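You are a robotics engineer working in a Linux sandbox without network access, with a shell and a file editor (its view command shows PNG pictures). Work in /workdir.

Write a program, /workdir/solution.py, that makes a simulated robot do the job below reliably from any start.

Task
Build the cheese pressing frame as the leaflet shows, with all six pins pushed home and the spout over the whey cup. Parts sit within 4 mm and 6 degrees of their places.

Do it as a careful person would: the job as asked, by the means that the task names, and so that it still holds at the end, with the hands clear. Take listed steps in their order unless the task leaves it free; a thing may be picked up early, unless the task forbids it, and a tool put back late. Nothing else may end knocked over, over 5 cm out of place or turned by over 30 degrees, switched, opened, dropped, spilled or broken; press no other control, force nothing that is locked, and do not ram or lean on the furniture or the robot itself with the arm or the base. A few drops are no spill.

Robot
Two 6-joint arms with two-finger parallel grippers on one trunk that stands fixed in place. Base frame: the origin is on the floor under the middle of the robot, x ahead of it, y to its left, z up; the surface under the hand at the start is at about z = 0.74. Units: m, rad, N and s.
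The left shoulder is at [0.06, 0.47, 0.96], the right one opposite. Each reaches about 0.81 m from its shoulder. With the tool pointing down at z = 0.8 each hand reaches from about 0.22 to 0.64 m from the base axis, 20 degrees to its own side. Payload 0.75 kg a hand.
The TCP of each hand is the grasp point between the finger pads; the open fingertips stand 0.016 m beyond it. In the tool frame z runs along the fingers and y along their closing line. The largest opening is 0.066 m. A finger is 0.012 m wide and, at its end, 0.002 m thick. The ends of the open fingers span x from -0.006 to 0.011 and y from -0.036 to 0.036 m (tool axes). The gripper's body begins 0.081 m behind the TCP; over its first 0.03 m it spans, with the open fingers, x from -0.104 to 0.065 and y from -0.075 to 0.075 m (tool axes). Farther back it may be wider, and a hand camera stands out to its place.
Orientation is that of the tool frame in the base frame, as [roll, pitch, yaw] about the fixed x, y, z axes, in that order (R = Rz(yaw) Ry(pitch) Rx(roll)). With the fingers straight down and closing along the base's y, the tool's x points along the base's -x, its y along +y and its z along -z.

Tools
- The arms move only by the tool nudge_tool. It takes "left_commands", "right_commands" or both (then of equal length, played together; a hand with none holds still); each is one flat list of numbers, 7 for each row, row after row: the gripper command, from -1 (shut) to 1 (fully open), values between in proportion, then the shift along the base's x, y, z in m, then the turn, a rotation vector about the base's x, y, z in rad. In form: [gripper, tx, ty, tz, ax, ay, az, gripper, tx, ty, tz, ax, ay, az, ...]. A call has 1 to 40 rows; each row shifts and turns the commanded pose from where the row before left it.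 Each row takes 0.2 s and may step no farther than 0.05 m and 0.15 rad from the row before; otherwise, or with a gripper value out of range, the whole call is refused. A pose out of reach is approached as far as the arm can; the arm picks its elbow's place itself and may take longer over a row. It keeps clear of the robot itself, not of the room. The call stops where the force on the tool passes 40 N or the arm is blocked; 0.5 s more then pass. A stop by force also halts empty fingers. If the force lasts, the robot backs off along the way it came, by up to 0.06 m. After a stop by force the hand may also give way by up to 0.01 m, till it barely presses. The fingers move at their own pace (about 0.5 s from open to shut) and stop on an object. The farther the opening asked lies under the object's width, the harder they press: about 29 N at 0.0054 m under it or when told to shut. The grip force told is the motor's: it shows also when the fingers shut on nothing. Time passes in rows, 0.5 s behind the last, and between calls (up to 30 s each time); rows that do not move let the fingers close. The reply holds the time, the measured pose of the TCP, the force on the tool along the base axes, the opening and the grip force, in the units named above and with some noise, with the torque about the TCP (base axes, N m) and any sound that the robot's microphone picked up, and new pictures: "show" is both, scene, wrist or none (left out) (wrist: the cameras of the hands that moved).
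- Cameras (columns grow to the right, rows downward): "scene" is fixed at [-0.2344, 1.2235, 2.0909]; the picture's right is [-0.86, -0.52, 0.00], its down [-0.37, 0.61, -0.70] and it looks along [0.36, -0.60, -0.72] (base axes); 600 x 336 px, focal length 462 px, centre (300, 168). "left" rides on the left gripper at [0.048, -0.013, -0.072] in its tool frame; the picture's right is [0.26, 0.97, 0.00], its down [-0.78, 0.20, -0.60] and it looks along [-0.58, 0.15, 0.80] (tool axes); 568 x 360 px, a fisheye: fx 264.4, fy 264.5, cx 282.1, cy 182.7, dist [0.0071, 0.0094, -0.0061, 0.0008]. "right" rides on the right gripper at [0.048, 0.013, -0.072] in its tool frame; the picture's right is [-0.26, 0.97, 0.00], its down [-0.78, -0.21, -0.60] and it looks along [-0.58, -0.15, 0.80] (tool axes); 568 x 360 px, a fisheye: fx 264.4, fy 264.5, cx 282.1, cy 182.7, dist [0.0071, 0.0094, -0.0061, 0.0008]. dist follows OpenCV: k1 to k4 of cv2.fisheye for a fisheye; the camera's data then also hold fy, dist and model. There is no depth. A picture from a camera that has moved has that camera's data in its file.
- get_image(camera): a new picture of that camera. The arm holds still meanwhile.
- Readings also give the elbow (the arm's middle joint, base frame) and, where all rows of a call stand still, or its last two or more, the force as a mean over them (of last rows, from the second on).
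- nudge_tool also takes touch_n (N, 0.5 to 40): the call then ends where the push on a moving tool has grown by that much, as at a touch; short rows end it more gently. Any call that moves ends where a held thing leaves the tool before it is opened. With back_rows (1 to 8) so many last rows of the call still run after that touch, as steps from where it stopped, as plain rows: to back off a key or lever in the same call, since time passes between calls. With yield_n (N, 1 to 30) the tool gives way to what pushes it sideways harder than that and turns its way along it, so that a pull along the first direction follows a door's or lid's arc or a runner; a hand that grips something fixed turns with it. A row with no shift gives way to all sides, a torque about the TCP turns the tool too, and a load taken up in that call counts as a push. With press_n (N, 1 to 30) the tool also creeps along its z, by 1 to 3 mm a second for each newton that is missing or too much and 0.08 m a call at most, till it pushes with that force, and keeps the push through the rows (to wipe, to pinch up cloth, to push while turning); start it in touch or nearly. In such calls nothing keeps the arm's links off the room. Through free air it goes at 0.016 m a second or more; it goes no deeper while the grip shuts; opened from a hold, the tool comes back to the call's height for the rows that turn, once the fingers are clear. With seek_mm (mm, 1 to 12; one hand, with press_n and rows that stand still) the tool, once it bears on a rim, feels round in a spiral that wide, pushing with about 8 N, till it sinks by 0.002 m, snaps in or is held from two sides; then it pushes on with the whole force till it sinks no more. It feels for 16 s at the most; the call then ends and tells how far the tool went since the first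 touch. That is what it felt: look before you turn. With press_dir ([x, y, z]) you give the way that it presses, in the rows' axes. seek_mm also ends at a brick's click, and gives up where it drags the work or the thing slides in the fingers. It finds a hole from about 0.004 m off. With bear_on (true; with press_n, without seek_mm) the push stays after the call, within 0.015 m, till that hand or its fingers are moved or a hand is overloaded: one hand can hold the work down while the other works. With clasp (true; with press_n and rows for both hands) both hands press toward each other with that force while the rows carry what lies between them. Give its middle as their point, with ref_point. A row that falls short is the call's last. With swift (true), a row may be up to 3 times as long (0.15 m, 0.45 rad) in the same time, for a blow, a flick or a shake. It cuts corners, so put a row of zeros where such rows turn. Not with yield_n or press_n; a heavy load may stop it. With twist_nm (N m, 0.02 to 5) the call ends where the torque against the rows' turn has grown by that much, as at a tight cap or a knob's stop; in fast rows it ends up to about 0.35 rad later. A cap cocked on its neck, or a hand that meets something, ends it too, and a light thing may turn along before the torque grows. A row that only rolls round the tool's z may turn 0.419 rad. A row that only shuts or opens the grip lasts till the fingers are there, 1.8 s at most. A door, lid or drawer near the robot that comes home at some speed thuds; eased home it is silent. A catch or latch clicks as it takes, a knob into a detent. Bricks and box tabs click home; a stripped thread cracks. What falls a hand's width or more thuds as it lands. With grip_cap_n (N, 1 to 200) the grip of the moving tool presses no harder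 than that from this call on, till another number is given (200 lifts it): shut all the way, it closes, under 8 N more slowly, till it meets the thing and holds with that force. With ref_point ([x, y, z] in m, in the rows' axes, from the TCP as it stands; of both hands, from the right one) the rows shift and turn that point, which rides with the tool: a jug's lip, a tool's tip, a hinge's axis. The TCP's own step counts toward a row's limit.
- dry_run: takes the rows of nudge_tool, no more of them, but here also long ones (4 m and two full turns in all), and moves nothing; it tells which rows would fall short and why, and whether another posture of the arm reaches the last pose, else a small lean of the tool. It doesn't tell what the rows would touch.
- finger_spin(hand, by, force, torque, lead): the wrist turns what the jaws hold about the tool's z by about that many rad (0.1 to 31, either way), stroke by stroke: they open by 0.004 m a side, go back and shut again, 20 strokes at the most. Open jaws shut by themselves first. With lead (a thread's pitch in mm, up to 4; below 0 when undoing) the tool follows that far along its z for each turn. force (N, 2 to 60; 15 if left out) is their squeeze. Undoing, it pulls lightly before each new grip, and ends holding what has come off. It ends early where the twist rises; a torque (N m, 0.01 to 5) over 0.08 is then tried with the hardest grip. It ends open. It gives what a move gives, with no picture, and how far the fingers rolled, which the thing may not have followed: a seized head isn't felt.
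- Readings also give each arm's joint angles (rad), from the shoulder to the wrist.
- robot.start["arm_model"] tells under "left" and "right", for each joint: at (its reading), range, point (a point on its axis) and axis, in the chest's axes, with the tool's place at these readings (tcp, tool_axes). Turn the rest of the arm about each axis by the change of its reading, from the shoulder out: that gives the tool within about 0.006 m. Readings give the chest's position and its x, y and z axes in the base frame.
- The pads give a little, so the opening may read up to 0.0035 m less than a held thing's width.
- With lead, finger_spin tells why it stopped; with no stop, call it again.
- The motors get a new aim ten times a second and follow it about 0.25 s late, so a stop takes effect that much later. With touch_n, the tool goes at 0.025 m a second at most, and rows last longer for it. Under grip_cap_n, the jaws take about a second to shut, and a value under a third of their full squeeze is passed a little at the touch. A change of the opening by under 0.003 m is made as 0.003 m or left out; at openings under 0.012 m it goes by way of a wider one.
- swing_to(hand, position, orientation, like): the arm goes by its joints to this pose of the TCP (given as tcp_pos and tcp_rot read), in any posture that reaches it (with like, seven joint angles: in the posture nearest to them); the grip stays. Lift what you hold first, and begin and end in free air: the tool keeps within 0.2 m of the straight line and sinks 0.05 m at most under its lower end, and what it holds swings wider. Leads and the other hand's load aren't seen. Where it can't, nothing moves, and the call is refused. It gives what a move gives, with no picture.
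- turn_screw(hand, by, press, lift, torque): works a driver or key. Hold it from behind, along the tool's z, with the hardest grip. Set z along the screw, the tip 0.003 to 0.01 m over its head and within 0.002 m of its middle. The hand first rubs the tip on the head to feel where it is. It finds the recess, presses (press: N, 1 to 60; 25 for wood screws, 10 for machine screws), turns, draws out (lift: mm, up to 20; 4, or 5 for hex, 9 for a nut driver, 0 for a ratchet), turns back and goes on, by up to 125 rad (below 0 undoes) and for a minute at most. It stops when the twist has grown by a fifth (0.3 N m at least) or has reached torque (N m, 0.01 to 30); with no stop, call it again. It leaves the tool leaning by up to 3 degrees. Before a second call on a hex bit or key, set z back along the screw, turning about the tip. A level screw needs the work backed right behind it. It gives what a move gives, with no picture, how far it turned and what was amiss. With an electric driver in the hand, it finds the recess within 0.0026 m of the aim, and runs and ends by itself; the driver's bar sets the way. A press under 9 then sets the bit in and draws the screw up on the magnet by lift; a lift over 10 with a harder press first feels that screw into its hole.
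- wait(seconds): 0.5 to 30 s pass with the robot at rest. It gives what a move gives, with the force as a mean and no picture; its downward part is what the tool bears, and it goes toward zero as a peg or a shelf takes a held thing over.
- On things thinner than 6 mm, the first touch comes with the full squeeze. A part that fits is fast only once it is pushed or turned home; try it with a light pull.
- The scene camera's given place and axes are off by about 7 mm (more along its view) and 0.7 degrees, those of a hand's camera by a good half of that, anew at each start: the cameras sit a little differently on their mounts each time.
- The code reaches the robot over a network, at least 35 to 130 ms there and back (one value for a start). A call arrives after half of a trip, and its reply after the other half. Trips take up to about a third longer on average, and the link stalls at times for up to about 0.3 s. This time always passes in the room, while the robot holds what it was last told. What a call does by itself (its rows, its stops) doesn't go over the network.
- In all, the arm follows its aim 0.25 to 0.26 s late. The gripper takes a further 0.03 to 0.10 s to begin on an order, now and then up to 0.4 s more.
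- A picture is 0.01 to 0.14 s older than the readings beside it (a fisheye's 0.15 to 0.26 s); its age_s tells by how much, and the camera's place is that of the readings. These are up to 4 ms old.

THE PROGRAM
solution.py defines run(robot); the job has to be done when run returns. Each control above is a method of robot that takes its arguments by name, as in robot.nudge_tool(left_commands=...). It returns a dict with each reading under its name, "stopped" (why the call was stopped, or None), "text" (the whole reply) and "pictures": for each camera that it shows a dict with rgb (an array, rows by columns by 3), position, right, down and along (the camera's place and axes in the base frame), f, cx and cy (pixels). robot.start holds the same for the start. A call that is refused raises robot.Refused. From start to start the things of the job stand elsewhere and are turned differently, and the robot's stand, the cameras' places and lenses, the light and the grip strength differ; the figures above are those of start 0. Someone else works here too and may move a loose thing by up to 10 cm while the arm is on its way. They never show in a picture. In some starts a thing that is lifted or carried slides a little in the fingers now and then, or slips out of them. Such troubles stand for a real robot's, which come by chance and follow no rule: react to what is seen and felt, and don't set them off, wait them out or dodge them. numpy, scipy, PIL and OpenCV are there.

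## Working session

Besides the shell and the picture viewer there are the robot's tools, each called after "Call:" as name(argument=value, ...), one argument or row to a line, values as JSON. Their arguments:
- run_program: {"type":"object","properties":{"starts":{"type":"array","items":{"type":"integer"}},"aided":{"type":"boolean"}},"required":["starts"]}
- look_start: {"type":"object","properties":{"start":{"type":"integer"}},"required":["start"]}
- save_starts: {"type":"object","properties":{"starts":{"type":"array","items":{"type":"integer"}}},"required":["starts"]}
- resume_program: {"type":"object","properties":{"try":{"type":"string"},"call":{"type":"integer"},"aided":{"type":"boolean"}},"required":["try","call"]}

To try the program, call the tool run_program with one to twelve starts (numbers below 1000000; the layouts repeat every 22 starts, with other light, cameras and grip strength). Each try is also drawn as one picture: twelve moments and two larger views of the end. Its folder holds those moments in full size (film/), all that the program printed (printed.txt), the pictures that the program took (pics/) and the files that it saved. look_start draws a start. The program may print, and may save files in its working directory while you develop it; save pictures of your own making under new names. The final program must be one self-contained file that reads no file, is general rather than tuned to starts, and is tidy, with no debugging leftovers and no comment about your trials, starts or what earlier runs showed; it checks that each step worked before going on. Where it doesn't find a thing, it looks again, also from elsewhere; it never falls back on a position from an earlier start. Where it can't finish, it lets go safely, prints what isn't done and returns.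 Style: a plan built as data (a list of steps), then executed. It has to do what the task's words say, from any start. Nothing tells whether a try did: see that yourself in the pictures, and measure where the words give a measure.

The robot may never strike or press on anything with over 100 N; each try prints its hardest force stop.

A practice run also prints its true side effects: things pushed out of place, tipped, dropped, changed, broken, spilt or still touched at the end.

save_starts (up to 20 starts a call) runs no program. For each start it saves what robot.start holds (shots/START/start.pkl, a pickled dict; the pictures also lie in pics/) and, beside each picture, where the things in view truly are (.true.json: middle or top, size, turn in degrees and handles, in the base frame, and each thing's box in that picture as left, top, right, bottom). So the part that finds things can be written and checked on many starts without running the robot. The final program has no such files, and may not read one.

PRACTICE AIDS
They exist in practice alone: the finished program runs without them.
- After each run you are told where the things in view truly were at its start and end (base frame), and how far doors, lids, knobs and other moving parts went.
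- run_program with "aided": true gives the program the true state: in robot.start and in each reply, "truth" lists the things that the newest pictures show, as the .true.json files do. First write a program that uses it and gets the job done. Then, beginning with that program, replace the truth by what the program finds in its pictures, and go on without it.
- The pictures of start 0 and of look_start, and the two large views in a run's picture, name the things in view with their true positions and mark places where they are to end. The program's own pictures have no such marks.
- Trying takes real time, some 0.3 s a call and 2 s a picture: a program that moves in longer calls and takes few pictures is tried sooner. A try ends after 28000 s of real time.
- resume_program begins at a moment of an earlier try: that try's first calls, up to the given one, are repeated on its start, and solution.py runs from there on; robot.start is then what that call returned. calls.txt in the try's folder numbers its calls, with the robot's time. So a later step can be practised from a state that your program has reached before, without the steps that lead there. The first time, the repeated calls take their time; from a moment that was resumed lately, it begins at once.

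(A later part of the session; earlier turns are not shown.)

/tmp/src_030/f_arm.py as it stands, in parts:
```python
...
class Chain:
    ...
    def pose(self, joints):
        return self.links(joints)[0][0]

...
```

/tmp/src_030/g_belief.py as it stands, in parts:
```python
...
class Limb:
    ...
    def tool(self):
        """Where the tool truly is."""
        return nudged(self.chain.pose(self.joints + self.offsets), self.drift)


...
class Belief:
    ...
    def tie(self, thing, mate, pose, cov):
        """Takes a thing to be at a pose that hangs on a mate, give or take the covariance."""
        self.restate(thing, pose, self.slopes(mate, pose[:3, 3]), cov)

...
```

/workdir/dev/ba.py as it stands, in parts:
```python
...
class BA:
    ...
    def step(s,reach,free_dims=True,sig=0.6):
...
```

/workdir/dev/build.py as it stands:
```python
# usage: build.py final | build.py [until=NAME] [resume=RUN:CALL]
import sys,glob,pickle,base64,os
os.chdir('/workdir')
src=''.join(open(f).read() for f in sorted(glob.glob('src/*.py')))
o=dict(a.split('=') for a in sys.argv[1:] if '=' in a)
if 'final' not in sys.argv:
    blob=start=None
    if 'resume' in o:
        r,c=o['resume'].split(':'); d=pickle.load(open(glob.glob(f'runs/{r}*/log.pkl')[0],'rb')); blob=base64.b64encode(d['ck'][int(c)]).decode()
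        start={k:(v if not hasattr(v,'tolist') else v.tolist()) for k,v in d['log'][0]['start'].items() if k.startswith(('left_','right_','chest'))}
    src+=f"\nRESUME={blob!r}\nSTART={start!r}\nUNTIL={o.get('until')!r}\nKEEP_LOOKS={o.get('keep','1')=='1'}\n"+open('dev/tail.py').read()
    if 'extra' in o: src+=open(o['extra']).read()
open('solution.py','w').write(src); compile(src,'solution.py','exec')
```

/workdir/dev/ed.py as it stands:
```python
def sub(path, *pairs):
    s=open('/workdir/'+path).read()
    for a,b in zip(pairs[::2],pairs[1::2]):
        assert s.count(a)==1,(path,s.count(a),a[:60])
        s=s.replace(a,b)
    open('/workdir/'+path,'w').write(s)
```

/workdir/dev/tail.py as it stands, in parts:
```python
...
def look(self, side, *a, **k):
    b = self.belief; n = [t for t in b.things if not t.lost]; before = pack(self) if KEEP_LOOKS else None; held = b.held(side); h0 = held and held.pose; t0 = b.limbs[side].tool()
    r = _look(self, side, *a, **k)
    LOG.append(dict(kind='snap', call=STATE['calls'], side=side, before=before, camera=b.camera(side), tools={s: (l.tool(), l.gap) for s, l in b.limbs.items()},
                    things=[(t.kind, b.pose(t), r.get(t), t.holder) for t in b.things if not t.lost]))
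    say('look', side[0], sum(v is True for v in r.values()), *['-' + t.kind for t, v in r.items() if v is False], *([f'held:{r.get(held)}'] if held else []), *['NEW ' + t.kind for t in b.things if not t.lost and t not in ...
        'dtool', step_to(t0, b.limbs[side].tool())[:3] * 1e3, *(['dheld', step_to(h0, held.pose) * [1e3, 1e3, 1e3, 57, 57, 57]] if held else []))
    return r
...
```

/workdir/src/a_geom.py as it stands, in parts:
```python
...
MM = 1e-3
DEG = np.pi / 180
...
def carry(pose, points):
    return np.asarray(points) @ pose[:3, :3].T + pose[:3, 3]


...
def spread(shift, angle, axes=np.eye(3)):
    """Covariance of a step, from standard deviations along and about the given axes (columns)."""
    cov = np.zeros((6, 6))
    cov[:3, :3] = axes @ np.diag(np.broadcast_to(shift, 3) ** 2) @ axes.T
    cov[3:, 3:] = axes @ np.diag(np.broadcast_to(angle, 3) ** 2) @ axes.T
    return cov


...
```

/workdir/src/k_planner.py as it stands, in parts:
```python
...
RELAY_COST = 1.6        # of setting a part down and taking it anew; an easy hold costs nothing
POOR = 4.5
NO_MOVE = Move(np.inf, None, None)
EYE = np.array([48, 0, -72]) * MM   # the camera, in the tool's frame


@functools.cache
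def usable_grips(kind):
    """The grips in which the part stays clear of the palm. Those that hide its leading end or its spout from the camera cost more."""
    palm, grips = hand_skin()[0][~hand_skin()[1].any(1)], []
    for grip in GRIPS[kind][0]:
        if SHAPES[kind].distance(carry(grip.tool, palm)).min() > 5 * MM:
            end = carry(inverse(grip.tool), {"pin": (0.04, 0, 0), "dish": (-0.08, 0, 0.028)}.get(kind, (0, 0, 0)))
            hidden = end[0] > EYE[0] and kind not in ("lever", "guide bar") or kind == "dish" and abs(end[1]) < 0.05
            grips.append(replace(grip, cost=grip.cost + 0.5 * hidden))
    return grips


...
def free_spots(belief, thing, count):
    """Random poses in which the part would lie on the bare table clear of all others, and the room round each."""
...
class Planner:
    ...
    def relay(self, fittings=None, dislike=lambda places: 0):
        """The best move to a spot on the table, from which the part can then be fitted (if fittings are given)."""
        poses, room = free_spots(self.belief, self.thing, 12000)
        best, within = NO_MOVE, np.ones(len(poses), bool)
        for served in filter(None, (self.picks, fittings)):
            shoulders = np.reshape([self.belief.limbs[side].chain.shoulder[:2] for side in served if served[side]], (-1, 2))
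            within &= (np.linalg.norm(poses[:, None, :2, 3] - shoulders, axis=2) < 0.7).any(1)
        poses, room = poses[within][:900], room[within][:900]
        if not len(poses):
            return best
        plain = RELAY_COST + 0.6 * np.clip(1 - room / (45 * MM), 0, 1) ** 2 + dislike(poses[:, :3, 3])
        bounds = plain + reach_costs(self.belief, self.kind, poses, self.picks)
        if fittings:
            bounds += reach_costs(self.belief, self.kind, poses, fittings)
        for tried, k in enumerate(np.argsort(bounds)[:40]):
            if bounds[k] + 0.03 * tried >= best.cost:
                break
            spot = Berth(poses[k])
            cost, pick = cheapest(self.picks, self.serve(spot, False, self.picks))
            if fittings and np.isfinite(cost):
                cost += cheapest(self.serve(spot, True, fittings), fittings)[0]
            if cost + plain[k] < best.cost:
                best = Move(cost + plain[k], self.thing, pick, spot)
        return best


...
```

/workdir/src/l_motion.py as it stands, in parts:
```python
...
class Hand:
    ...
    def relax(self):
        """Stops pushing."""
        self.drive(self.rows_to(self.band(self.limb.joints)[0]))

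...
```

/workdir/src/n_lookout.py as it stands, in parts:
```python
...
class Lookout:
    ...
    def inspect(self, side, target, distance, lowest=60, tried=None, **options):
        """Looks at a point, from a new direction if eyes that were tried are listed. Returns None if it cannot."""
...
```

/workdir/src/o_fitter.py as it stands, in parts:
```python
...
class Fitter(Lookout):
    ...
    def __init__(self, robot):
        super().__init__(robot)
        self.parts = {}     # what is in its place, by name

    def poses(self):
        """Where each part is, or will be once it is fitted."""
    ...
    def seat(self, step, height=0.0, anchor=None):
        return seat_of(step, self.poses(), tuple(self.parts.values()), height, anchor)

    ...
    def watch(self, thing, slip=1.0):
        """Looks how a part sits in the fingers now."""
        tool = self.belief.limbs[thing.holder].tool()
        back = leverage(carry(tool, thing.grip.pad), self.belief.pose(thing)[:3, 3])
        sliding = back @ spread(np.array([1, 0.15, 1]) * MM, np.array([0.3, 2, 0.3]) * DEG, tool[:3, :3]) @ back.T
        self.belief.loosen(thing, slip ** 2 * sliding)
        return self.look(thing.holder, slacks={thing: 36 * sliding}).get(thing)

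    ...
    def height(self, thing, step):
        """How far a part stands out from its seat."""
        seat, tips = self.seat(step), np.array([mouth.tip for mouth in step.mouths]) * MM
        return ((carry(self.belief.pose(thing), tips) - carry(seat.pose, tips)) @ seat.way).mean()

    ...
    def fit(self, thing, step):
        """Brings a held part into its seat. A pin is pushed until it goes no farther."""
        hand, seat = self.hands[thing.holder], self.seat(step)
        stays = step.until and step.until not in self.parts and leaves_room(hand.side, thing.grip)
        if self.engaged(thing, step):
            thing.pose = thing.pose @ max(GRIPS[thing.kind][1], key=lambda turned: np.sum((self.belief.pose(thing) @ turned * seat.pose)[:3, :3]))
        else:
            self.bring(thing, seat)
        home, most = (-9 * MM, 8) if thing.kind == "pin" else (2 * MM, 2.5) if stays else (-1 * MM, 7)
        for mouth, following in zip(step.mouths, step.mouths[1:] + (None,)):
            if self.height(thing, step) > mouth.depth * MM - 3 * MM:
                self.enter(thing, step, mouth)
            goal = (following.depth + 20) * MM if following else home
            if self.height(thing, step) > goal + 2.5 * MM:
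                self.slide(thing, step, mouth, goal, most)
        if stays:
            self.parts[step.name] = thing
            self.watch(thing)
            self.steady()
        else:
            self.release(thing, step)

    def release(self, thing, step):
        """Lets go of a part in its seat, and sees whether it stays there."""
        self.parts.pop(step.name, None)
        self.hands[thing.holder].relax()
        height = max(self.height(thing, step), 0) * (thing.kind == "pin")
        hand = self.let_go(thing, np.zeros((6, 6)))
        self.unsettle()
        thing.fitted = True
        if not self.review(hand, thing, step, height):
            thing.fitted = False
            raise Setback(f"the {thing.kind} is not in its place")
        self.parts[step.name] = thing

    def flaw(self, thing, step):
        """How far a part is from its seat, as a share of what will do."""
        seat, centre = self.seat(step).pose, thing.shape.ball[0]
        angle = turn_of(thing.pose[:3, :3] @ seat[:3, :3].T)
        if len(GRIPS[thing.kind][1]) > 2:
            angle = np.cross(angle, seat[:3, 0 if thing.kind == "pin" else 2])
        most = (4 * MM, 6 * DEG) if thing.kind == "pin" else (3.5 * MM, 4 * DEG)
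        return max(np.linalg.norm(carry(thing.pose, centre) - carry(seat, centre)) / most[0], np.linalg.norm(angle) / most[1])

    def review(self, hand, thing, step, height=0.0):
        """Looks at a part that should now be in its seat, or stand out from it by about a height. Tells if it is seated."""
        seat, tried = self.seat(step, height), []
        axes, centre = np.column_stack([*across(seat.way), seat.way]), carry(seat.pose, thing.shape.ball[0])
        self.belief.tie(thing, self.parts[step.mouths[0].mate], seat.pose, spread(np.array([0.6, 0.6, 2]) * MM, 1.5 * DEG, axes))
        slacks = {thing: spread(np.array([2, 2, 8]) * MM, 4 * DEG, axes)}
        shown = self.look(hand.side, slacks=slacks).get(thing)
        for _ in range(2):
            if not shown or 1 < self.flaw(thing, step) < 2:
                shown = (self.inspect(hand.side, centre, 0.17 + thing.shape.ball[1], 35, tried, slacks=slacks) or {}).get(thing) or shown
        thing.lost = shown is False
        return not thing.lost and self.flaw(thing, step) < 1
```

```bash
cd /workdir; sed -n '/^class View/,$p' src/d_view.py
```

```text
class View:
    """A picture with its lens, the supposed pose of its camera, and the edges found in it."""

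    BINS = 8

    def __init__(self, picture):
        self.rgb = np.asarray(picture["rgb"])[..., :3].astype(np.float32)
        self.height, self.width = self.rgb.shape[:2]
        self.focal = np.array([picture["f"], picture.get("fy", picture["f"])], float)
        self.centre = np.array([picture["cx"], picture["cy"]], float)
        self.dist = np.array(picture["dist"], float) if picture.get("model") == "fisheye" else None
        u, _, v = np.linalg.svd(np.array([picture["right"], picture["down"], picture["along"]], float).T)
        self.pose = frame(picture["position"], u @ v)
        self.smooth = cv2.GaussianBlur(self.rgb, (0, 0), 0.6)
        self.free = np.zeros((self.height, self.width), np.uint8)
        self.free[2:-2, 2:-2] = 1
        if self.dist is not None:
            rows, columns = np.indices(self.free.shape)
            self.free[np.hypot(columns - self.centre[0], rows - self.centre[1]) > 0.48 * self.width] = 0
        self._chamfer = None

    def pixels(self, points):
        """Pixel positions of points given in the camera's frame."""
        points = np.asarray(points, float)
        if self.dist is None:
            return points[..., :2] / np.maximum(points[..., 2:], 1e-6) * self.focal + self.centre
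        r = np.hypot(points[..., 0], points[..., 1]) + 1e-12
        angle = np.arctan2(r, points[..., 2])
        square, (a, b, c, d) = np.minimum(angle ** 2, 2.0), self.dist
        bent = angle * (1 + square * (a + square * (b + square * (c + square * d))))
        return points[..., :2] * (bent / r)[..., None] * self.focal + self.centre

    def project(self, points):
        return self.pixels(carry(inverse(self.pose), points))

    def rays(self, pixels):
        flat = (np.asarray(pixels, float) - self.centre) / self.focal
        r = np.linalg.norm(flat, axis=-1, keepdims=True) + 1e-12
        angle = np.arctan(r)
        if self.dist is not None:
            angle, (a, b, c, d) = r, self.dist
            for _ in range(6):
                square = angle ** 2
                angle = r / (1 + square * (a + square * (b + square * (c + square * d))))
        return np.concatenate([flat / r * np.sin(angle), np.cos(angle)], -1) @ self.pose[:3, :3].T

    def on_level(self, pixels, z):
        rays = self.rays(pixels)
        return self.pose[:3, 3] + rays * ((z - self.pose[2, 3]) / np.minimum(rays[..., 2:], -1e-3))

    def lookup(self, image, pixels):
        index = np.rint(pixels).astype(int)
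        return image[np.clip(index[..., 1], 0, self.height - 1), np.clip(index[..., 0], 0, self.width - 1)]

    def shows(self, pixels):
        return self.lookup(self.free, pixels) > 0

    def chamfer(self):
        """For each direction of an edge's normal, the distance of every pixel to such an edge."""
        if self._chamfer is None:
            soft = cv2.GaussianBlur(self.rgb, (0, 0), 1.0)
            gx, gy = cv2.Sobel(soft, -1, 1, 0) / 8, cv2.Sobel(soft, -1, 0, 1) / 8
            xx, yy, xy = (gx * gx).sum(2), (gy * gy).sum(2), (gx * gy).sum(2)
            angle = np.arctan2(2 * xy, xx - yy) / 2
            size = 16 * np.sqrt((xx + yy + np.hypot(xx - yy, 2 * xy)) / 2)
            edge = cv2.Canny((size * np.cos(angle)).astype(np.int16), (size * np.sin(angle)).astype(np.int16),
                             16 * 3.0, 16 * 6.0, L2gradient=True) > 0
            maps = []
            for k in range(self.BINS):
                fits = np.abs(wrap(2 * (angle - k * np.pi / self.BINS))) < 2 * 22 * DEG
                maps.append(cv2.distanceTransform(1 - (edge & fits).astype(np.uint8), cv2.DIST_L2, 5))
            self._chamfer = np.array(maps)
        return self._chamfer

    def edge_offsets(self, pixels, normals, reach):
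        """Along each normal, the offset of the likeliest edge within about the reach, and its strength."""
        steps = np.arange(-np.ceil(2 * reach + 2), np.ceil(2 * reach + 2) + 0.25, 0.5)
        tangents = normals[:, ::-1] * [1, -1]
        profile = 0
        for aside in (-1.2, 0, 1.2):
            at = ((pixels + aside * tangents)[:, None] + steps[:, None] * normals[:, None]).astype(np.float32)
            profile = profile + cv2.remap(self.smooth, at[..., 0], at[..., 1], cv2.INTER_CUBIC,
                                          borderMode=cv2.BORDER_REPLICATE) / 3
        slope = np.linalg.norm(profile[:, 2:] - profile[:, :-2], axis=2)
        left, middle, right = slope[:, :-2], slope[:, 1:-1], slope[:, 2:]
        offsets = steps[2:-2] + 0.25 * np.clip((right - left) / (2 * middle - left - right + 1e-6), -1, 1)
        strength = np.where((middle >= left) & (middle > right), middle ** 2 / (middle ** 2 + 7.0 ** 2), 0)
        best = np.argmax(strength * np.sqrt(middle) * np.exp(-0.5 * (offsets / reach) ** 2), axis=1)
        index = np.arange(len(pixels))
        return offsets[index, best], strength[index, best]


@dataclass(eq=False)
class Body:
    """A shape at a pose in the base frame."""
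    shape: Shape
    pose: np.ndarray


@dataclass
class Trace:
    """The visible edges of a body in a view."""
    points: np.ndarray      # in the body's frame
    pixels: np.ndarray
    normals: np.ndarray
    slopes: np.ndarray      # pixel motion for a motion of the point in the base frame
    weights: np.ndarray

    def motion(self, world, origin):
        """Pixel motion for a step (shift and turn about the origin) of the points."""
        return np.concatenate([self.slopes, np.cross((world - origin)[:, None], self.slopes)], axis=2)


def visible(view, body, screens=()):
    """Points, tangents and pixels of the body's edges that nothing hides from the camera."""
    eye = view.pose[:3, 3]
    own_eye = carry(inverse(body.pose), eye)
    points, tangents = body.shape.edges(own_eye)
    pixels = view.project(carry(body.pose, points))
    keep = view.shows(pixels)
    keep[keep] = ~body.shape.hides(own_eye, points[keep])
    for screen in screens:
        if screen is not body and keep.any():
            to_screen = inverse(screen.pose)
            keep[keep] = ~screen.shape.hides(carry(to_screen, eye), carry(to_screen @ body.pose, points[keep]), 0.1 * MM)
    return points[keep], tangents[keep], pixels[keep]


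def trace(view, body, screens=()):
    points, tangents, pixels = visible(view, body, screens)
    world = carry(body.pose, points)
    slopes = np.stack([view.project(world + 1e-5 * axis) - pixels for axis in np.eye(3)], axis=2) / 1e-5
    along = np.einsum("nij,nj->ni", slopes, tangents @ body.pose[:3, :3].T)
    normals = unit(along[:, ::-1] * [1, -1])
    weights = np.minimum(np.linalg.norm(along, axis=1) * body.shape.spacing * MM / 3, 1)
    if len(points) > 1:
        i, j = cKDTree(pixels).query_pairs(4.0, output_type="ndarray").T
        apart = np.abs(((pixels[i] - pixels[j]) * normals[i]).sum(1))
        crowded = (np.abs((normals[i] * normals[j]).sum(1)) > 0.95) & (apart > 0.5) & (apart < 2.5)
        weights[np.union1d(i[crowded], j[crowded])] *= 0.25
    return Trace(points, pixels, normals, slopes, weights)


def search(view, edges, motion, cov, rng, tries=1500):
    """The step, drawn from a prior, that lays traced edges best onto those of the picture, and its score."""
    pick = rng.choice(len(edges.weights), min(220, len(edges.weights)), replace=False)
    pixels, motion, weights = edges.pixels[pick], motion[pick], edges.weights[pick] + 0.05
    bins = np.rint(np.arctan2(*edges.normals[pick].T[::-1]) / np.pi * View.BINS).astype(int) % View.BINS
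    chamfer = view.chamfer()
    metric = np.einsum("nia,nib->ab", motion, motion) / len(pick)
    precision = np.linalg.inv(cov)
    width = max(np.sqrt(np.trace(metric @ cov)) / 3.5, 1.0)
    steps = rng.standard_normal((tries, len(cov))) @ np.linalg.cholesky(cov).T * 1.3
    steps[0] = 0
    while True:
        at = np.rint(pixels + np.einsum("nia,ha->hni", motion, steps, optimize=True)).astype(int)
        columns, rows = np.clip(at[..., 0], 0, view.width - 1), np.clip(at[..., 1], 0, view.height - 1)
        close = np.where(view.free[rows, columns] > 0, np.exp(-0.5 * (chamfer[bins, rows, columns] / width) ** 2), 0.3)
        scores = close @ weights / weights.sum() - 0.004 * ((steps @ precision) * steps).sum(1)
        order = np.argsort(-scores)
        if width < 0.9:
            return steps[order[0]], scores[order[0]]
        best = steps[order[:tries // 40]]
        jitter = np.linalg.cholesky(np.linalg.inv(precision + 3 * metric / width ** 2))
        steps = np.vstack([best, best[rng.integers(len(best), size=tries // 2)]
                           + rng.standard_normal((tries // 2, len(cov))) @ jitter.T])
        width *= 0.72


def measure(view, edges, reach):
    """Offsets of the picture's edges from the traced ones, with weights that shut out stray matches."""
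    offsets, strength = view.edge_offsets(edges.pixels, edges.normals, reach)
    return offsets, edges.weights * strength / (1 + (offsets / (0.6 * reach)) ** 2) ** 2


def agreement(view, edges, sections):
    """The share of the traced edges that the picture shows: over all, and in the worst section of the body."""
    offsets, strength = view.edge_offsets(edges.pixels, edges.normals, 1.0)
    shown = edges.weights * strength * np.exp(-0.5 * offsets ** 2)
    section = np.linalg.norm(edges.points[:, None] - sections, axis=2).argmin(1)
    share = shown.sum() / edges.weights.sum()
    return share, ((np.bincount(section, shown) + 1.5 * share) / (np.bincount(section, edges.weights) + 1.5)).min()


@dataclass
class Fit:
    """How a body's edges fit a picture: the step to the best pose, and what the picture says about such steps."""
    step: np.ndarray
    information: np.ndarray
    pull: np.ndarray
    agreement: float
    weakest: float
    extent: float


def in_the_way(view, body, bodies):
    """Those bodies that may stand between the camera and this one."""
    def cone(one):
        centre, radius = one.shape.ball
        ray = carry(one.pose, centre) - view.pose[:3, 3]
        length = np.linalg.norm(ray)
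        return ray / length, np.arcsin(radius / length) if radius < length else np.pi, length - radius, length + radius

    ray, angle, _, far = cone(body)
    cones = [(other, *cone(other)) for other in bodies if other is not body]
    return [other for other, way, wide, near, _ in cones if near < far and np.arccos(np.clip(way @ ray, -1, 1)) < angle + wide]


def fit(view, body, prior, bodies, rng, doubt=None):
    """Fits a body whose pose has the given covariance. The search for it spans the doubt, if that is given."""
    screens = in_the_way(view, body, bodies)
    edges = trace(view, body, screens)
    if edges.weights.sum() < 4:
        return None
    doubt = prior if doubt is None else doubt
    motion = edges.motion(carry(body.pose, edges.points), body.pose[:3, 3])
    blur = np.sqrt(np.einsum("nia,ab,nib->", motion, doubt, motion) / len(motion))
    step = search(view, edges, motion, doubt, rng, 3000 if blur > 15 else 1200)[0] if blur > 1.2 else np.zeros(6)
    precision = np.linalg.inv(prior)
    for reach in (2.5, 2.0, 1.5, 1.2, 1.2):
        pose = nudged(body.pose, step)
        edges = trace(view, Body(body.shape, pose), screens)
        if edges.weights.sum() < 4:
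            return None
        offsets, weights = measure(view, edges, reach)
        slopes = np.einsum("ni,nia->na", edges.normals, edges.motion(carry(pose, edges.points), pose[:3, 3]))
        weighted = slopes.T * weights / 0.9 ** 2
        information, pull = weighted @ slopes, weighted @ (offsets + slopes @ step)
        step = np.linalg.solve(information + precision, pull)
    return Fit(step, information, pull, *agreement(view, edges, body.shape.sections), edges.weights.sum())
```

```bash
cd /workdir; grep -n -A8 "^def spread\|^def leverage\|^def across" src/a_geom.py; sed -n '/^class Thing/,$p' src/g_belief.py | sed -n '1,30p;/^class Belief/,$p'
```

```text
92:def spread(shift, angle, axes=np.eye(3)):
93-    """Covariance of a step, from standard deviations along and about the given axes (columns)."""
94-    cov = np.zeros((6, 6))
95-    cov[:3, :3] = axes @ np.diag(np.broadcast_to(shift, 3) ** 2) @ axes.T
96-    cov[3:, 3:] = axes @ np.diag(np.broadcast_to(angle, 3) ** 2) @ axes.T
97-    return cov
98-
99-
100:def leverage(origin, point):
101-    """Turns a step about the origin into the same motion told as a step about the point."""
102-    matrix = np.eye(6)
103-    matrix[:3, 3:] = np.cross(np.eye(3), point - origin).T
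104-    return matrix
105-
106-
107-def both(rotation):
108-    """A rotation that acts on the shift and on the turn of a step."""
--
112:def across(axis):
113-    """Two unit vectors at right angles to an axis and to each other."""
114-    first = unit(np.cross(axis, EX if abs(axis[0]) < 0.9 else EY))
115-    return first, np.cross(axis, first)
116-
117-
118-def other_side(side):
119-    return SIDES[1 - SIDES.index(side)]
120-
class Thing:
    """A part. Its pose is in the base frame, or in the tool's frame while a hand holds it."""
    kind: str
    pose: np.ndarray
    slot: slice
    holder: str = None
    grip: object = None
    fitted: bool = False
    lost: bool = False
    sightings: int = 0

    @property
    def shape(self):
        return SHAPES[self.kind]


class Limb:
    """An arm's readings and the estimated errors that lie between them and the true poses."""

    OFFSETS = np.diag(np.array([0.02, 0.012, 0.015, 0.035, 0.035, 0.06]) ** 2)
    DRIFT = spread(1.3 * MM, 0.3 * DEG)
    MOUNT = spread(3.5 * MM, 0.35 * DEG)

    def __init__(self, side, start, claim):
        self.side, self.chain = side, Chain(side, np.array(start["chest position"]))
        self.offsets, self.drift = np.zeros(6), np.zeros(6)
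        self.slots = claim(self.OFFSETS), claim(self.DRIFT), claim(self.MOUNT)
        self.joints, self.gap = self.read(start)
        self.nominal = inverse(self.chain.pose(self.joints)) @ View(start["pictures"][side]).pose
        self.mount, self.pictures = self.nominal.copy(), 1
class Belief:
    """An extended Kalman filter over the errors of both arms and the poses of all things."""

    FLOOR = spread(0.15 * MM, 0.15 * DEG)

    def __init__(self, start):
        self.cov = np.zeros((0, 0))
        self.limbs = {side: Limb(side, start, self._claim) for side in SIDES}
        self.things, self.hints, self.table = [], [], Table()
        self.rng = np.random.default_rng(0)

    def _claim(self, cov):
        size = len(self.cov)
        self.cov = np.pad(self.cov, (0, 6))
        self.cov[size:, size:] = cov
        return slice(size, size + 6)

    def add(self, kind, pose, cov):
        """Enters a thing that has been found. It takes the place of the nearest lost one of its kind."""
        lost = [thing for thing in self.things if thing.kind == kind and thing.lost]
        if not lost:
            self.things.append(Thing(kind, pose, self._claim(cov)))
            return self.things[-1]
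        thing = min(lost, key=lambda thing: np.linalg.norm(thing.pose[:3, 3] - pose[:3, 3]))
        thing.lost = False
        self.restate(thing, pose, np.zeros((6, len(self.cov))), cov)
        return thing

    def of_kind(self, kind):
        return [thing for thing in self.things if thing.kind == kind and not thing.lost]

    def missing(self, kind):
        return KINDS[kind].count - len(self.of_kind(kind))

    def occupied(self, kind, pose, others=()):
        """Whether a thing at this pose would lie deep in a known one."""
        core = carry(pose, KINDS[kind].core)
        bodies = [Body(thing.shape, self.pose(thing)) for thing in self.things
                  if not thing.lost and not (thing.kind in FIXED and kind in ("pin", "peg"))]
        for body in bodies + self.table.fixtures + list(others):
            distances = body.shape.distance(carry(inverse(body.pose), core))
            if (distances < 0).mean() > 0.25 or distances.min() < -6 * MM:
                return True
        return False

    def pose(self, thing):
        return self.limbs[thing.holder].tool() @ thing.pose if thing.holder else thing.pose

    def camera(self, side):
        return self.limbs[side].tool() @ self.limbs[side].mount

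    def hand_bodies(self, side):
        limb = self.limbs[side]
        return [Body(finger_shape(limb.gap), limb.tool()), Body(PALM, limb.tool())]

    # Slopes tell how a pose (as a step in the base frame) depends on the whole state.

    def tool_slopes(self, side, point=None):
        limb = self.limbs[side]
        slopes = np.zeros((6, len(self.cov)))
        slopes[:, limb.slots[0]], slopes[:, limb.slots[1]] = limb.chain.jacobian(limb.joints + limb.offsets), np.eye(6)
        return slopes if point is None else leverage(limb.tool()[:3, 3], point) @ slopes

    def camera_slopes(self, side, point):
        limb, slopes = self.limbs[side], self.tool_slopes(side, point)
        slopes[:, limb.slots[2]] = leverage(self.camera(side)[:3, 3], point) @ both(limb.tool()[:3, :3])
        return slopes

    def slopes(self, thing, point=None):
        origin = self.pose(thing)[:3, 3]
        slopes = self.tool_slopes(thing.holder, origin) if thing.holder else np.zeros((6, len(self.cov)))
        slopes[:, thing.slot] = both(self.limbs[thing.holder].tool()[:3, :3]) if thing.holder else np.eye(6)
        return slopes if point is None else leverage(origin, point) @ slopes

    def doubt(self, slopes):
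        return slopes @ self.cov @ slopes.T + spread(0.02 * MM, 0.02 * DEG)

    def absorb(self, slopes, information, pull, floor=FLOOR):
        """Takes in a measurement of the step that the slopes describe, trusting it no better than the floor."""
        damping = np.linalg.inv(np.eye(6) + information @ floor)
        information, pull = damping @ information, damping @ pull
        link = self.cov @ slopes.T
        gain = link @ np.linalg.inv(np.eye(6) + information @ slopes @ link)
        change = gain @ pull
        self.cov = self.cov - gain @ information @ link.T
        self.cov = (self.cov + self.cov.T) / 2
        for limb in self.limbs.values():
            limb.offsets = limb.offsets + change[limb.slots[0]]
            limb.drift = limb.drift + change[limb.slots[1]]
            limb.mount = nudged(limb.mount, change[limb.slots[2]])
        for thing in self.things:
            thing.pose = nudged(thing.pose, change[thing.slot])

    def restate(self, thing, pose, slopes, cov):
        """Gives a thing a new pose that hangs on the state by the slopes, with some doubt of its own."""
        rows = slopes @ self.cov
        self.cov[thing.slot, :], self.cov[:, thing.slot] = rows, rows.T
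        self.cov[thing.slot, thing.slot] = rows @ slopes.T + cov
        thing.pose = pose

    def loosen(self, thing, cov):
        """Adds doubt, given in the base frame, to a thing's pose."""
        axes = both(self.limbs[thing.holder].tool()[:3, :3]) if thing.holder else np.eye(6)
        self.cov[thing.slot, thing.slot] += axes.T @ cov @ axes

    def attach(self, thing, side, grip):
        """The jaws have shut on a thing: they centre it and line it up with their pads."""
        tool = self.limbs[side].tool()
        slopes = both(tool[:3, :3].T) @ (self.slopes(thing) - self.tool_slopes(side, thing.pose[:3, 3]))
        pose, nominal = inverse(tool) @ thing.pose, inverse(grip.tool)
        back = leverage(grip.pad, pose[:3, 3])
        shaken = spread(np.array([0.5, 3, 0.5]) * MM, np.array([12 if grip.makeshift else 4, 1.2, 4]) * DEG)
        self.restate(thing, pose, slopes, back @ shaken @ back.T)
        thing.holder, thing.grip, thing.fitted = side, grip, False
        slopes = np.zeros((6, len(self.cov)))
        slopes[:, thing.slot] = np.linalg.inv(back)
        firm = (0 if grip.makeshift else 1) / ((4 if thing.kind == "dish" else 1.2) * DEG) ** 2
        information = np.diag([0, 1 / (0.5 * MM) ** 2, 0, firm, 0, firm])
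        self.absorb(slopes, information, information @ slopes[:, thing.slot] @ step_to(pose, nominal))

    def detach(self, thing, cov):
        pose, slopes = self.pose(thing), self.slopes(thing)
        thing.holder = None
        self.restate(thing, pose, slopes, cov)

    def tie(self, thing, mate, pose, cov):
        """Takes a thing to be at a pose that hangs on a mate, give or take the covariance."""
        self.restate(thing, pose, self.slopes(mate, pose[:3, 3]), cov)

    def lay_pins(self):
        """A pin's roll does not show, so it is taken to lie level; and no pin lies in the table."""
        for pin in self.of_kind("pin"):
            if not (pin.holder or pin.fitted) and abs(pin.pose[2, 0]) < 0.9:
                beside = unit(np.cross(EZ, pin.pose[:3, 0]))
                pin.pose = frame(pin.pose[:3, 3], np.column_stack([pin.pose[:3, 0], beside, np.cross(pin.pose[:3, 0], beside)]))
                points = carry(pin.pose, pin.shape.skeleton)
                lowest = points[np.argmin(points[:, 2])]
                if lowest[2] < TABLE - 0.3 * MM:
                    information = np.diag([0, 0, 1 / (0.5 * MM) ** 2, 0, 0, 0])
                    self.absorb(self.slopes(pin, lowest), information, information[2] * (TABLE - lowest[2]))

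    def held(self, side):
        return next((thing for thing in self.things if thing.holder == side), None)

    def move(self, side, joints, jolt=0.0):
        """New joint readings: the farther the arm has gone, the more of its drift is new."""
        limb = self.limbs[side]
        keep = np.exp(-np.linalg.norm(joints - limb.joints) / 0.5 - jolt)
        limb.joints, limb.drift, slot = joints, limb.drift * keep, limb.slots[1]
        self.cov[slot, :] *= keep
        self.cov[:, slot] *= keep
        self.cov[slot, slot] += (1 - keep ** 2) * limb.DRIFT

    def read(self, reply):
        for side, limb in self.limbs.items():
            joints, limb.gap = limb.read(reply)
            self.move(side, joints)
```

```bash
cd /workdir; python - <<'E'
import sys; sys.path.insert(0,'dev')
from ed import sub
sub('src/o_fitter.py','''        sliding = back @ spread(np.array([1, 0.15, 1]) * MM, np.array([0.3, 2, 0.3]) * DEG, tool[:3, :3]) @ back.T
''','''        swinging = spread(0, (0, 0, 2.5 * DEG * (thing.kind == "dish")), self.belief.pose(thing)[:3, :3])
        sliding = back @ (spread(np.array([1, 0.15, 1]) * MM, np.array([0.3, 2, 0.3]) * DEG, tool[:3, :3]) + swinging) @ back.T
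''',
'''        self.parts = {}     # what is in its place, by name
''','''        self.parts = {}     # what is in its place, by name
        self.releases = collections.Counter()
''',
'''        self.parts.pop(step.name, None)
        self.hands[thing.holder].relax()
''','''        self.parts.pop(step.name, None)
        self.releases[step.name] += 1
        self.hands[thing.holder].relax()
''',
'''(-9 * MM, 8) if thing.kind == "pin"''','''(-9 * MM, 11) if thing.kind == "pin"''',
'''        most = (4 * MM, 6 * DEG) if thing.kind == "pin" else (3.5 * MM, 4 * DEG)
        return max(np.linalg.norm(carry(thing.pose, centre) - carry(seat, centre)) / most[0], np.linalg.norm(angle) / most[1])
''','''        shift, tilt = np.linalg.norm(carry(thing.pose, centre) - carry(seat, centre)), np.linalg.norm(angle)
        if thing.kind == "pin":
            return max(shift / (4 * MM), tilt / (6 * DEG), self.height(thing, step) / ((1.8 if self.releases[step.name] < 3 else 3.2) * MM))
        return max(shift / (3.5 * MM), tilt / (4 * DEG))
''',
'''        self.belief.tie(thing, self.parts[step.mouths[0].mate], seat.pose, spread(np.array([0.6, 0.6, 2]) * MM, 1.5 * DEG, axes))
        slacks = {thing: spread(np.array([2, 2, 8]) * MM, 4 * DEG, axes)}
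        shown = self.look(hand.side, slacks=slacks).get(thing)
''','''        turned = np.array([1.5, 1.5, 6 if thing.kind == "dish" else 1.5]) * DEG
        self.belief.tie(thing, self.parts[step.mouths[0].mate], seat.pose, spread(np.array([0.6, 0.6, 2]) * MM, turned, axes))
        slacks = {thing: spread(np.array([2, 2, 8]) * MM, 4 * DEG, axes)}
        if thing.kind == "dish":
            shown = (self.inspect(hand.side, carry(seat.pose, SPOUT), 0.19, 65, tried, slacks=slacks) or {}).get(thing)
        else:
            shown = self.look(hand.side, slacks=slacks).get(thing)
''')
sub('src/k_planner.py','''{"pin": (0.04, 0, 0), "dish": (-0.08, 0, 0.028)}''','''{"pin": (0.04, 0, 0), "dish": SPOUT}''',
'''EYE = np.array([48, 0, -72]) * MM   # the camera, in the tool's frame
''','''EYE = np.array([48, 0, -72]) * MM   # the camera, in the tool's frame
SPOUT = np.array([-76, 0, 28]) * MM
''',
'''        """The best move to a spot on the table, from which the part can then be fitted (if fittings are given)."""
        poses, room = free_spots(self.belief, self.thing, 12000)
        best, within = NO_MOVE, np.ones(len(poses), bool)
''','''        """The best move to a spot on the table, from which the part can then be fitted (if fittings are given)."""
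        best = NO_MOVE
        for enough in (RELAY_COST + 1.5, POOR, POOR + 1):
            best = self.better_relay(best, fittings, dislike)
            if best.cost < enough:
                break
        return best

    def better_relay(self, best, fittings, dislike):
        """Draws a new set of spots, and tries the most promising ones."""
        poses, room = free_spots(self.belief, self.thing, 12000)
        within = np.ones(len(poses), bool)
''')
E
python dev/build.py keep=1
```

```text
(no output)
```

Call:
run_program(
  starts=[44],
)

```text
start 44: the program ran to its end; ended at 1033 s after 516 calls; force stops 0; side effects: wj pin0 is still touched; picture: runs/037_start44/film.png
truly, at the start (base frame, m): tall post middle [0.635, 0.468, 0.753], turned 73.0 degrees; short post middle [0.543, 0.527, 0.753], turned 86.0 degrees; spouted dish middle [0.581, -0.124, 0.754], turned -11.0 degrees; baby cheese mould middle [0.631, -0.345, 0.77], turned -77.0 degrees; blue follower middle [0.457, -0.01, 0.755], turned -85.0 degrees; guide bar middle [0.437, 0.454, 0.749], turned -80.0 degrees; forked plunger middle [0.335, 0.548, 0.75], turned -122.0 degrees; press lever middle [0.61, 0.177, 0.751], turned -105.0 degrees; weight peg middle [0.397, -0.353, 0.78], turned 82.0 degrees; knobbed pin middle [0.287, 0.0, 0.755], turned -89.0 degrees; knobbed pin middle [0.329, 0.238, 0.748], turned 38.0 degrees; knobbed pin middle [0.399, -0.244, 0.748], turned -2.0 degrees; knobbed pin middle [0.447, -0.211, 0.748], turned -70.0 degrees; knobbed pin middle [0.429, -0.284, 0.748], turned -7.0 degrees; knobbed pin middle [0.481, -0.338, 0.748], turned 39.0 degrees; large iron weight middle [0.443, -0.126, 0.748], turned 128.0 degrees
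truly, at the end (base frame, m): tall post middle [0.48, 0.235, 0.858], turned 90.0 degrees; short post middle [0.48, 0.065, 0.837], turned 90.0 degrees; spouted dish middle [0.462, 0.15, 0.775], turned -88.0 degrees; baby cheese mould middle [0.48, 0.15, 0.794], turned 156.0 degrees; blue follower middle [0.48, 0.149, 0.821], turned -82.0 degrees; guide bar middle [0.48, 0.151, 0.884], turned 90.0 degrees; forked plunger middle [0.335, 0.548, 0.75], turned -122.0 degrees; press lever middle [0.61, 0.177, 0.751], turned -105.0 degrees; weight peg middle [0.397, -0.353, 0.78], turned 82.0 degrees; knobbed pin middle [0.288, -0.001, 0.783], turned -89.0 degrees; knobbed pin middle [0.475, 0.065, 0.902], turned 88.0 degrees; knobbed pin middle [0.469, 0.066, 0.782], turned -90.0 degrees; knobbed pin middle [0.429, -0.284, 0.748], turned -7.0 degrees; knobbed pin middle [0.481, -0.338, 0.748], turned 39.0 degrees; large iron weight middle [0.443, -0.126, 0.748], turned 128.0 degrees; middling iron weight middle [0.362, 0.066, 0.748], turned -175.0 degrees
dish: the dish does not show
guide bar: the left arm was held up
right bar pin: the pin is not in its place
right bar pin: the pin is not in its place
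left bar pin: the pin cannot be placed as it is held
~~~~~~~~~~~~~^^^^^^
  File "solution.py", line 2744, in g
    if not pre or r is not None or extra: say(head, '->', brief(r), extra(self, *a) if extra else '')
                                                          ~~~~~^^^
  File "solution.py", line 2727, in brief
    if isinstance(x, Move): return f'move {x.thing.kind} {x.cost:.1f}' + (' via ' + brief(x.spot) if x.spot else '')
                                           ^^^^^^^^^^^^
AttributeError: 'NoneType' object has no attribute 'kind'

calls 516 pics 107 real 1513 s, in calls 1322 s; shortpost@35 tallpost@65 rightsock@94 leftsocke@143 cup@181 dish@211 dish@219 dish@243 mould@274 mould@300 follower@330 guidebar@358 guidebar@388 rightbarp@409 rightbarp@447 rightbarp@476 leftbarpi@502 leftbarpi@516
```

Call:
run_program(
  starts=[47],
)

```text
start 47: the program ran to its end; ended at 1765 s after 912 calls; force stops 0; side effects: none; picture: runs/038_start47/film.png
truly, at the start (base frame, m): tall post middle [0.697, 0.376, 0.753], turned 92.0 degrees; short post middle [0.606, 0.325, 0.753], turned 127.0 degrees; spouted dish middle [0.608, -0.132, 0.754], turned -6.0 degrees; baby cheese mould middle [0.676, -0.318, 0.77], turned -26.0 degrees; blue follower middle [0.452, -0.061, 0.755], turned -95.0 degrees; guide bar middle [0.468, 0.353, 0.749], turned -98.0 degrees; forked plunger middle [0.387, 0.437, 0.75], turned -72.0 degrees; press lever middle [0.612, 0.095, 0.751], turned 69.0 degrees; weight peg middle [0.412, -0.397, 0.78], turned -149.0 degrees; knobbed pin middle [0.325, -0.098, 0.756], turned -128.0 degrees; knobbed pin middle [0.368, -0.009, 0.748], turned -111.0 degrees; knobbed pin middle [0.352, -0.238, 0.756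], turned -83.0 degrees; knobbed pin middle [0.369, 0.068, 0.751], turned -122.0 degrees; knobbed pin middle [0.287, -0.237, 0.748], turned -173.0 degrees; knobbed pin middle [0.524, -0.306, 0.748], turned -90.0 degrees; large iron weight middle [0.462, -0.18, 0.748], turned -89.0 degrees
truly, at the end (base frame, m): tall post middle [0.48, 0.185, 0.857], turned 90.0 degrees; short post middle [0.48, 0.015, 0.838], turned 90.0 degrees; spouted dish middle [0.462, 0.102, 0.775], turned -90.0 degrees; baby cheese mould middle [0.48, 0.102, 0.794], turned 43.0 degrees; blue follower middle [0.481, 0.102, 0.821], turned -67.0 degrees; guide bar middle [0.48, 0.102, 0.884], turned -90.0 degrees; forked plunger middle [0.387, 0.437, 0.75], turned -72.0 degrees; press lever middle [0.612, 0.095, 0.751], turned 69.0 degrees; weight peg middle [0.412, -0.397, 0.78], turned -149.0 degrees; knobbed pin middle [0.325, -0.098, 0.756], turned -128.0 degrees; knobbed pin middle [0.462, 0.186, 0.781], turned -89.0 degrees; knobbed pin middle [0.352, -0.238, 0.756], turned -83.0 degrees; knobbed pin middle [0.474, 0.186, 0.901], turned -92.0 degrees; knobbed pin middle [0.47, 0.015, 0.782], turned -89.0 degrees; knobbed pin middle [0.477, 0.015, 0.902], turned -91.0 degrees; large iron weight middle [0.462, -0.18, 0.748], turned -89.0 degrees
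left socket pin: the pin is not in its place
right bar pin: the pin is not in its place
right bar pin: the pin is not in its place
left bar pin: the pin is not in its place
left bar pin: the pin is not in its place
left bar pin: the pin is not in its place
left bar pin: the pin is not in its place
left bar pin: the pin is not in its place
left bar pin: the pin is not in its place
left bar pin: the pin is not in its place
left bar pin: the pin is not in its place
left bar pin: the pin is not in its place
left bar pin: the pin is not in its place
left bar pin: the pin is not in its place
left bar pin: the pin is not in its place
left bar pin: the pin is not in its place
left bar pin: the pin is not in its place
left bar pin: the pin is not in its place
HOPELESS the left bar pin could not be fitted
calls 912 pics 192 real 2139 s, in calls 1869 s; shortpost@40 tallpost@71 tallpost@94 rightsock@122 leftsocke@162 leftsocke@203 cup@224 dish@252 dish@276 mould@308 follower@341 guidebar@371 rightbarp@414 rightbarp@453 rightbarp@478 leftbarpi@500 leftbarpi@524 leftbarpi@560 leftbarpi@582 leftbarpi@610 leftbarpi@636 leftbarpi@662 leftbarpi@687 leftbarpi@707 leftbarpi@734 leftbarpi@761 leftbarpi@788 leftbarpi@813 leftbarpi@838 leftbarpi@858 leftbarpi@885
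```

```bash
cd /workdir; cat dev/tr.sh; bash dev/tr.sh 038 162 224 | cut -c1-170
```

```text
# tr.sh RUN [from] [to] : compact trace
awk -v a=${2:-0} -v b=${3:-99999} '$1>=a && $1<=b' /workdir/runs/$1*/trace.txt | grep -v -E "^[0-9]+ +(jaws [1-9]|bring $|fit $|enter $|poke $|/bring -> )" | sed -E 's/ -> None//; s/ +/ /g; s/\[ /[/g; s/ \]/]/g' | cut -c1-170
162 look r 14 dtool [-0.4 1. 0.3]
162 review -> True off[-1.7 0.3 0.4] rot[-0. -1.1 -0.9] h1.7
162 ==== STEP left socket pin call 162
162 next_move pin -> move pin 0.1 
162 take pin left c0.0+0.0 w16 gap36 z[50 0 -87] x[-87 0 -50] at[-16 0 12] True
166 travel_to err[-0.6 0.8 -0. 0.1 0.1 -0.4]
168 look l 13 dtool [-0.3 -0.2 0.6]
170 glide err[0.4 0.5 0.6 -0.4 0. 0.4]
171 look l 8 dtool [0.3 0.4 0.2]
172 glide err[-0.6 0.6 -0.3 0.3 -0.2 -0.3]
173 steer err[0.4 0.1 -0.1 0.3 -0.2 -0.2]
174 steer err[-0.4 1. -1.3 0.5 -0.2 -0.5]
175 jaws 0.0m 14.6
176 jaws 0.0m 14.6
177 glide err[0.3 -0.2 0.6 0. 0.2 0.5]
178 look l 7 held:True dtool [0.1 0.8 -0.] dheld [-0.4 0. -0.6 -0.1 -0.6 -0.2]
179 travel_to err[-0.4 0.6 -0.9 0.2 0.1 -0.3]
180 look l 5 held:True dtool [0.3 0.6 -0.3] dheld [0.7 -0. -0.8 -0.1 0.3 -0.1]
181 glide err[1.1 -1.5 0. -0.4 -0.2 -0.1]
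182 look l 4 held:True dtool [0.4 0.4 -0.3] dheld [0. -0. -0. -0. 0.1 -0.1]
183 steer err[0.3 0.9 0.5 -0.3 -0.2 0.]
184 steer err[0.1 -0.9 0.1 -0.4 -0.2 -0.1]
185 steer err[-0.4 -0.6 -0.4 -0.4 -0.2 -0.]
186 push 0.4N err[0.2 1. 0.8 -0.1 0.1 -0.2]
187 push 0.4N err[-0.1 0.2 0.2 -0.1 0.1 -0.]
188 push 0.5N err[0.7 0.7 0.9 0.2 0.2 -0.2]
188 slide 25.0m -> 24.3m 
189 push 0.4N err[0.4 0.6 0.9 0.2 0. -0.2]
190 push 0.4N err[1.2 0.5 0.9 0.1 0.2 -0.2]
191 push 4.0N err[-4.5 -0.1 0.3 0. 0.1 -0.1]
192 push 6.0N err[-1.3 -0.3 0.4 0. 0.1 -0.1]
193 push 10.6N err[-1.4 -0.6 0.2 -0. 0.1 -0.]
194 push 11.0N err[-1.3 -0.4 0.2 -0.1 0.1 0.]
194 slide -9.0m -> 3.0m 
197 glide err[-0.9 -1. 1.7 0.1 0.1 -0.4]
198 look l 5 dtool [1.2 0.4 1.]
201 look l 7 dtool [0.7 0.3 -0.1]
203 look l 6 dtool [1. 0.7 -0.4]
203 review -> False off[-2.2 0.3 0.8] rot[-0. -0.7 0.] h2.2
203 /fit !! Setback('the pin is not in its place')
203 ==== STEP left socket pin call 203
203 next_move pin -> move pin 0.1 
203 take pin left c0.0+0.0 w16 gap36 z[50 0 -87] x[-87 0 -50] at[-16 0 12] False
205 travel_to err[0.8 -0.7 0.9 -0.1 -0.1 -0.2]
206 look l 5 dtool [0.7 -0. 0.2]
208 glide err[1.7 -0.3 1.8 -0.1 -0.2 -0.2]
209 look l 5 dtool [0.2 0.5 0.1]
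210 glide err[-0.6 1.4 -2.7 0.1 0.3 0.1]
211 steer err[-0.7 -0.5 0.4 0.5 0.5 0.1]
212 steer err[-0.3 -0. 0.5 0.7 0.7 0.4]
213 jaws 0.0m 14.6
214 jaws 0.0m 14.6
215 look l 5 held:True dtool [0. 0.3 -0.1] dheld [-0.1 -0. -0.6 -0.3 0.5 -0.5]
216 push 4.0N err[-4. -1.1 1.2 0.2 0. 0.6]
217 push 7.4N err[-1.2 -0.7 1.6 -0.4 0.1 0.]
218 push 11.0N err[-0.8 -1. 1.6 -0.5 -0.1 0.4]
219 push 11.0N err[-2.2 -1.1 1.1 -0.1 -0. 0.1]
220 push 11.0N err[-1.9 -1.2 1.2 -0.1 -0. 0.]
220 slide -9.0m -> 0.9m 
223 glide err[1. 0.8 -0.1 0. -0.1 -0.3]
224 look l 5 dtool [0.9 0.4 0.3]
224 review -> True off[-1.7 0.1 0.5] rot[-0. -1.1 -0.1] h1.7
224 ==== STEP cup call 224
224 next_move cup -> move cup 0.4 
224 take cup left c0.0+0.0 w43 gap63 z[0 21 -98] x[0 98 21] at[0 -5 26] True
```

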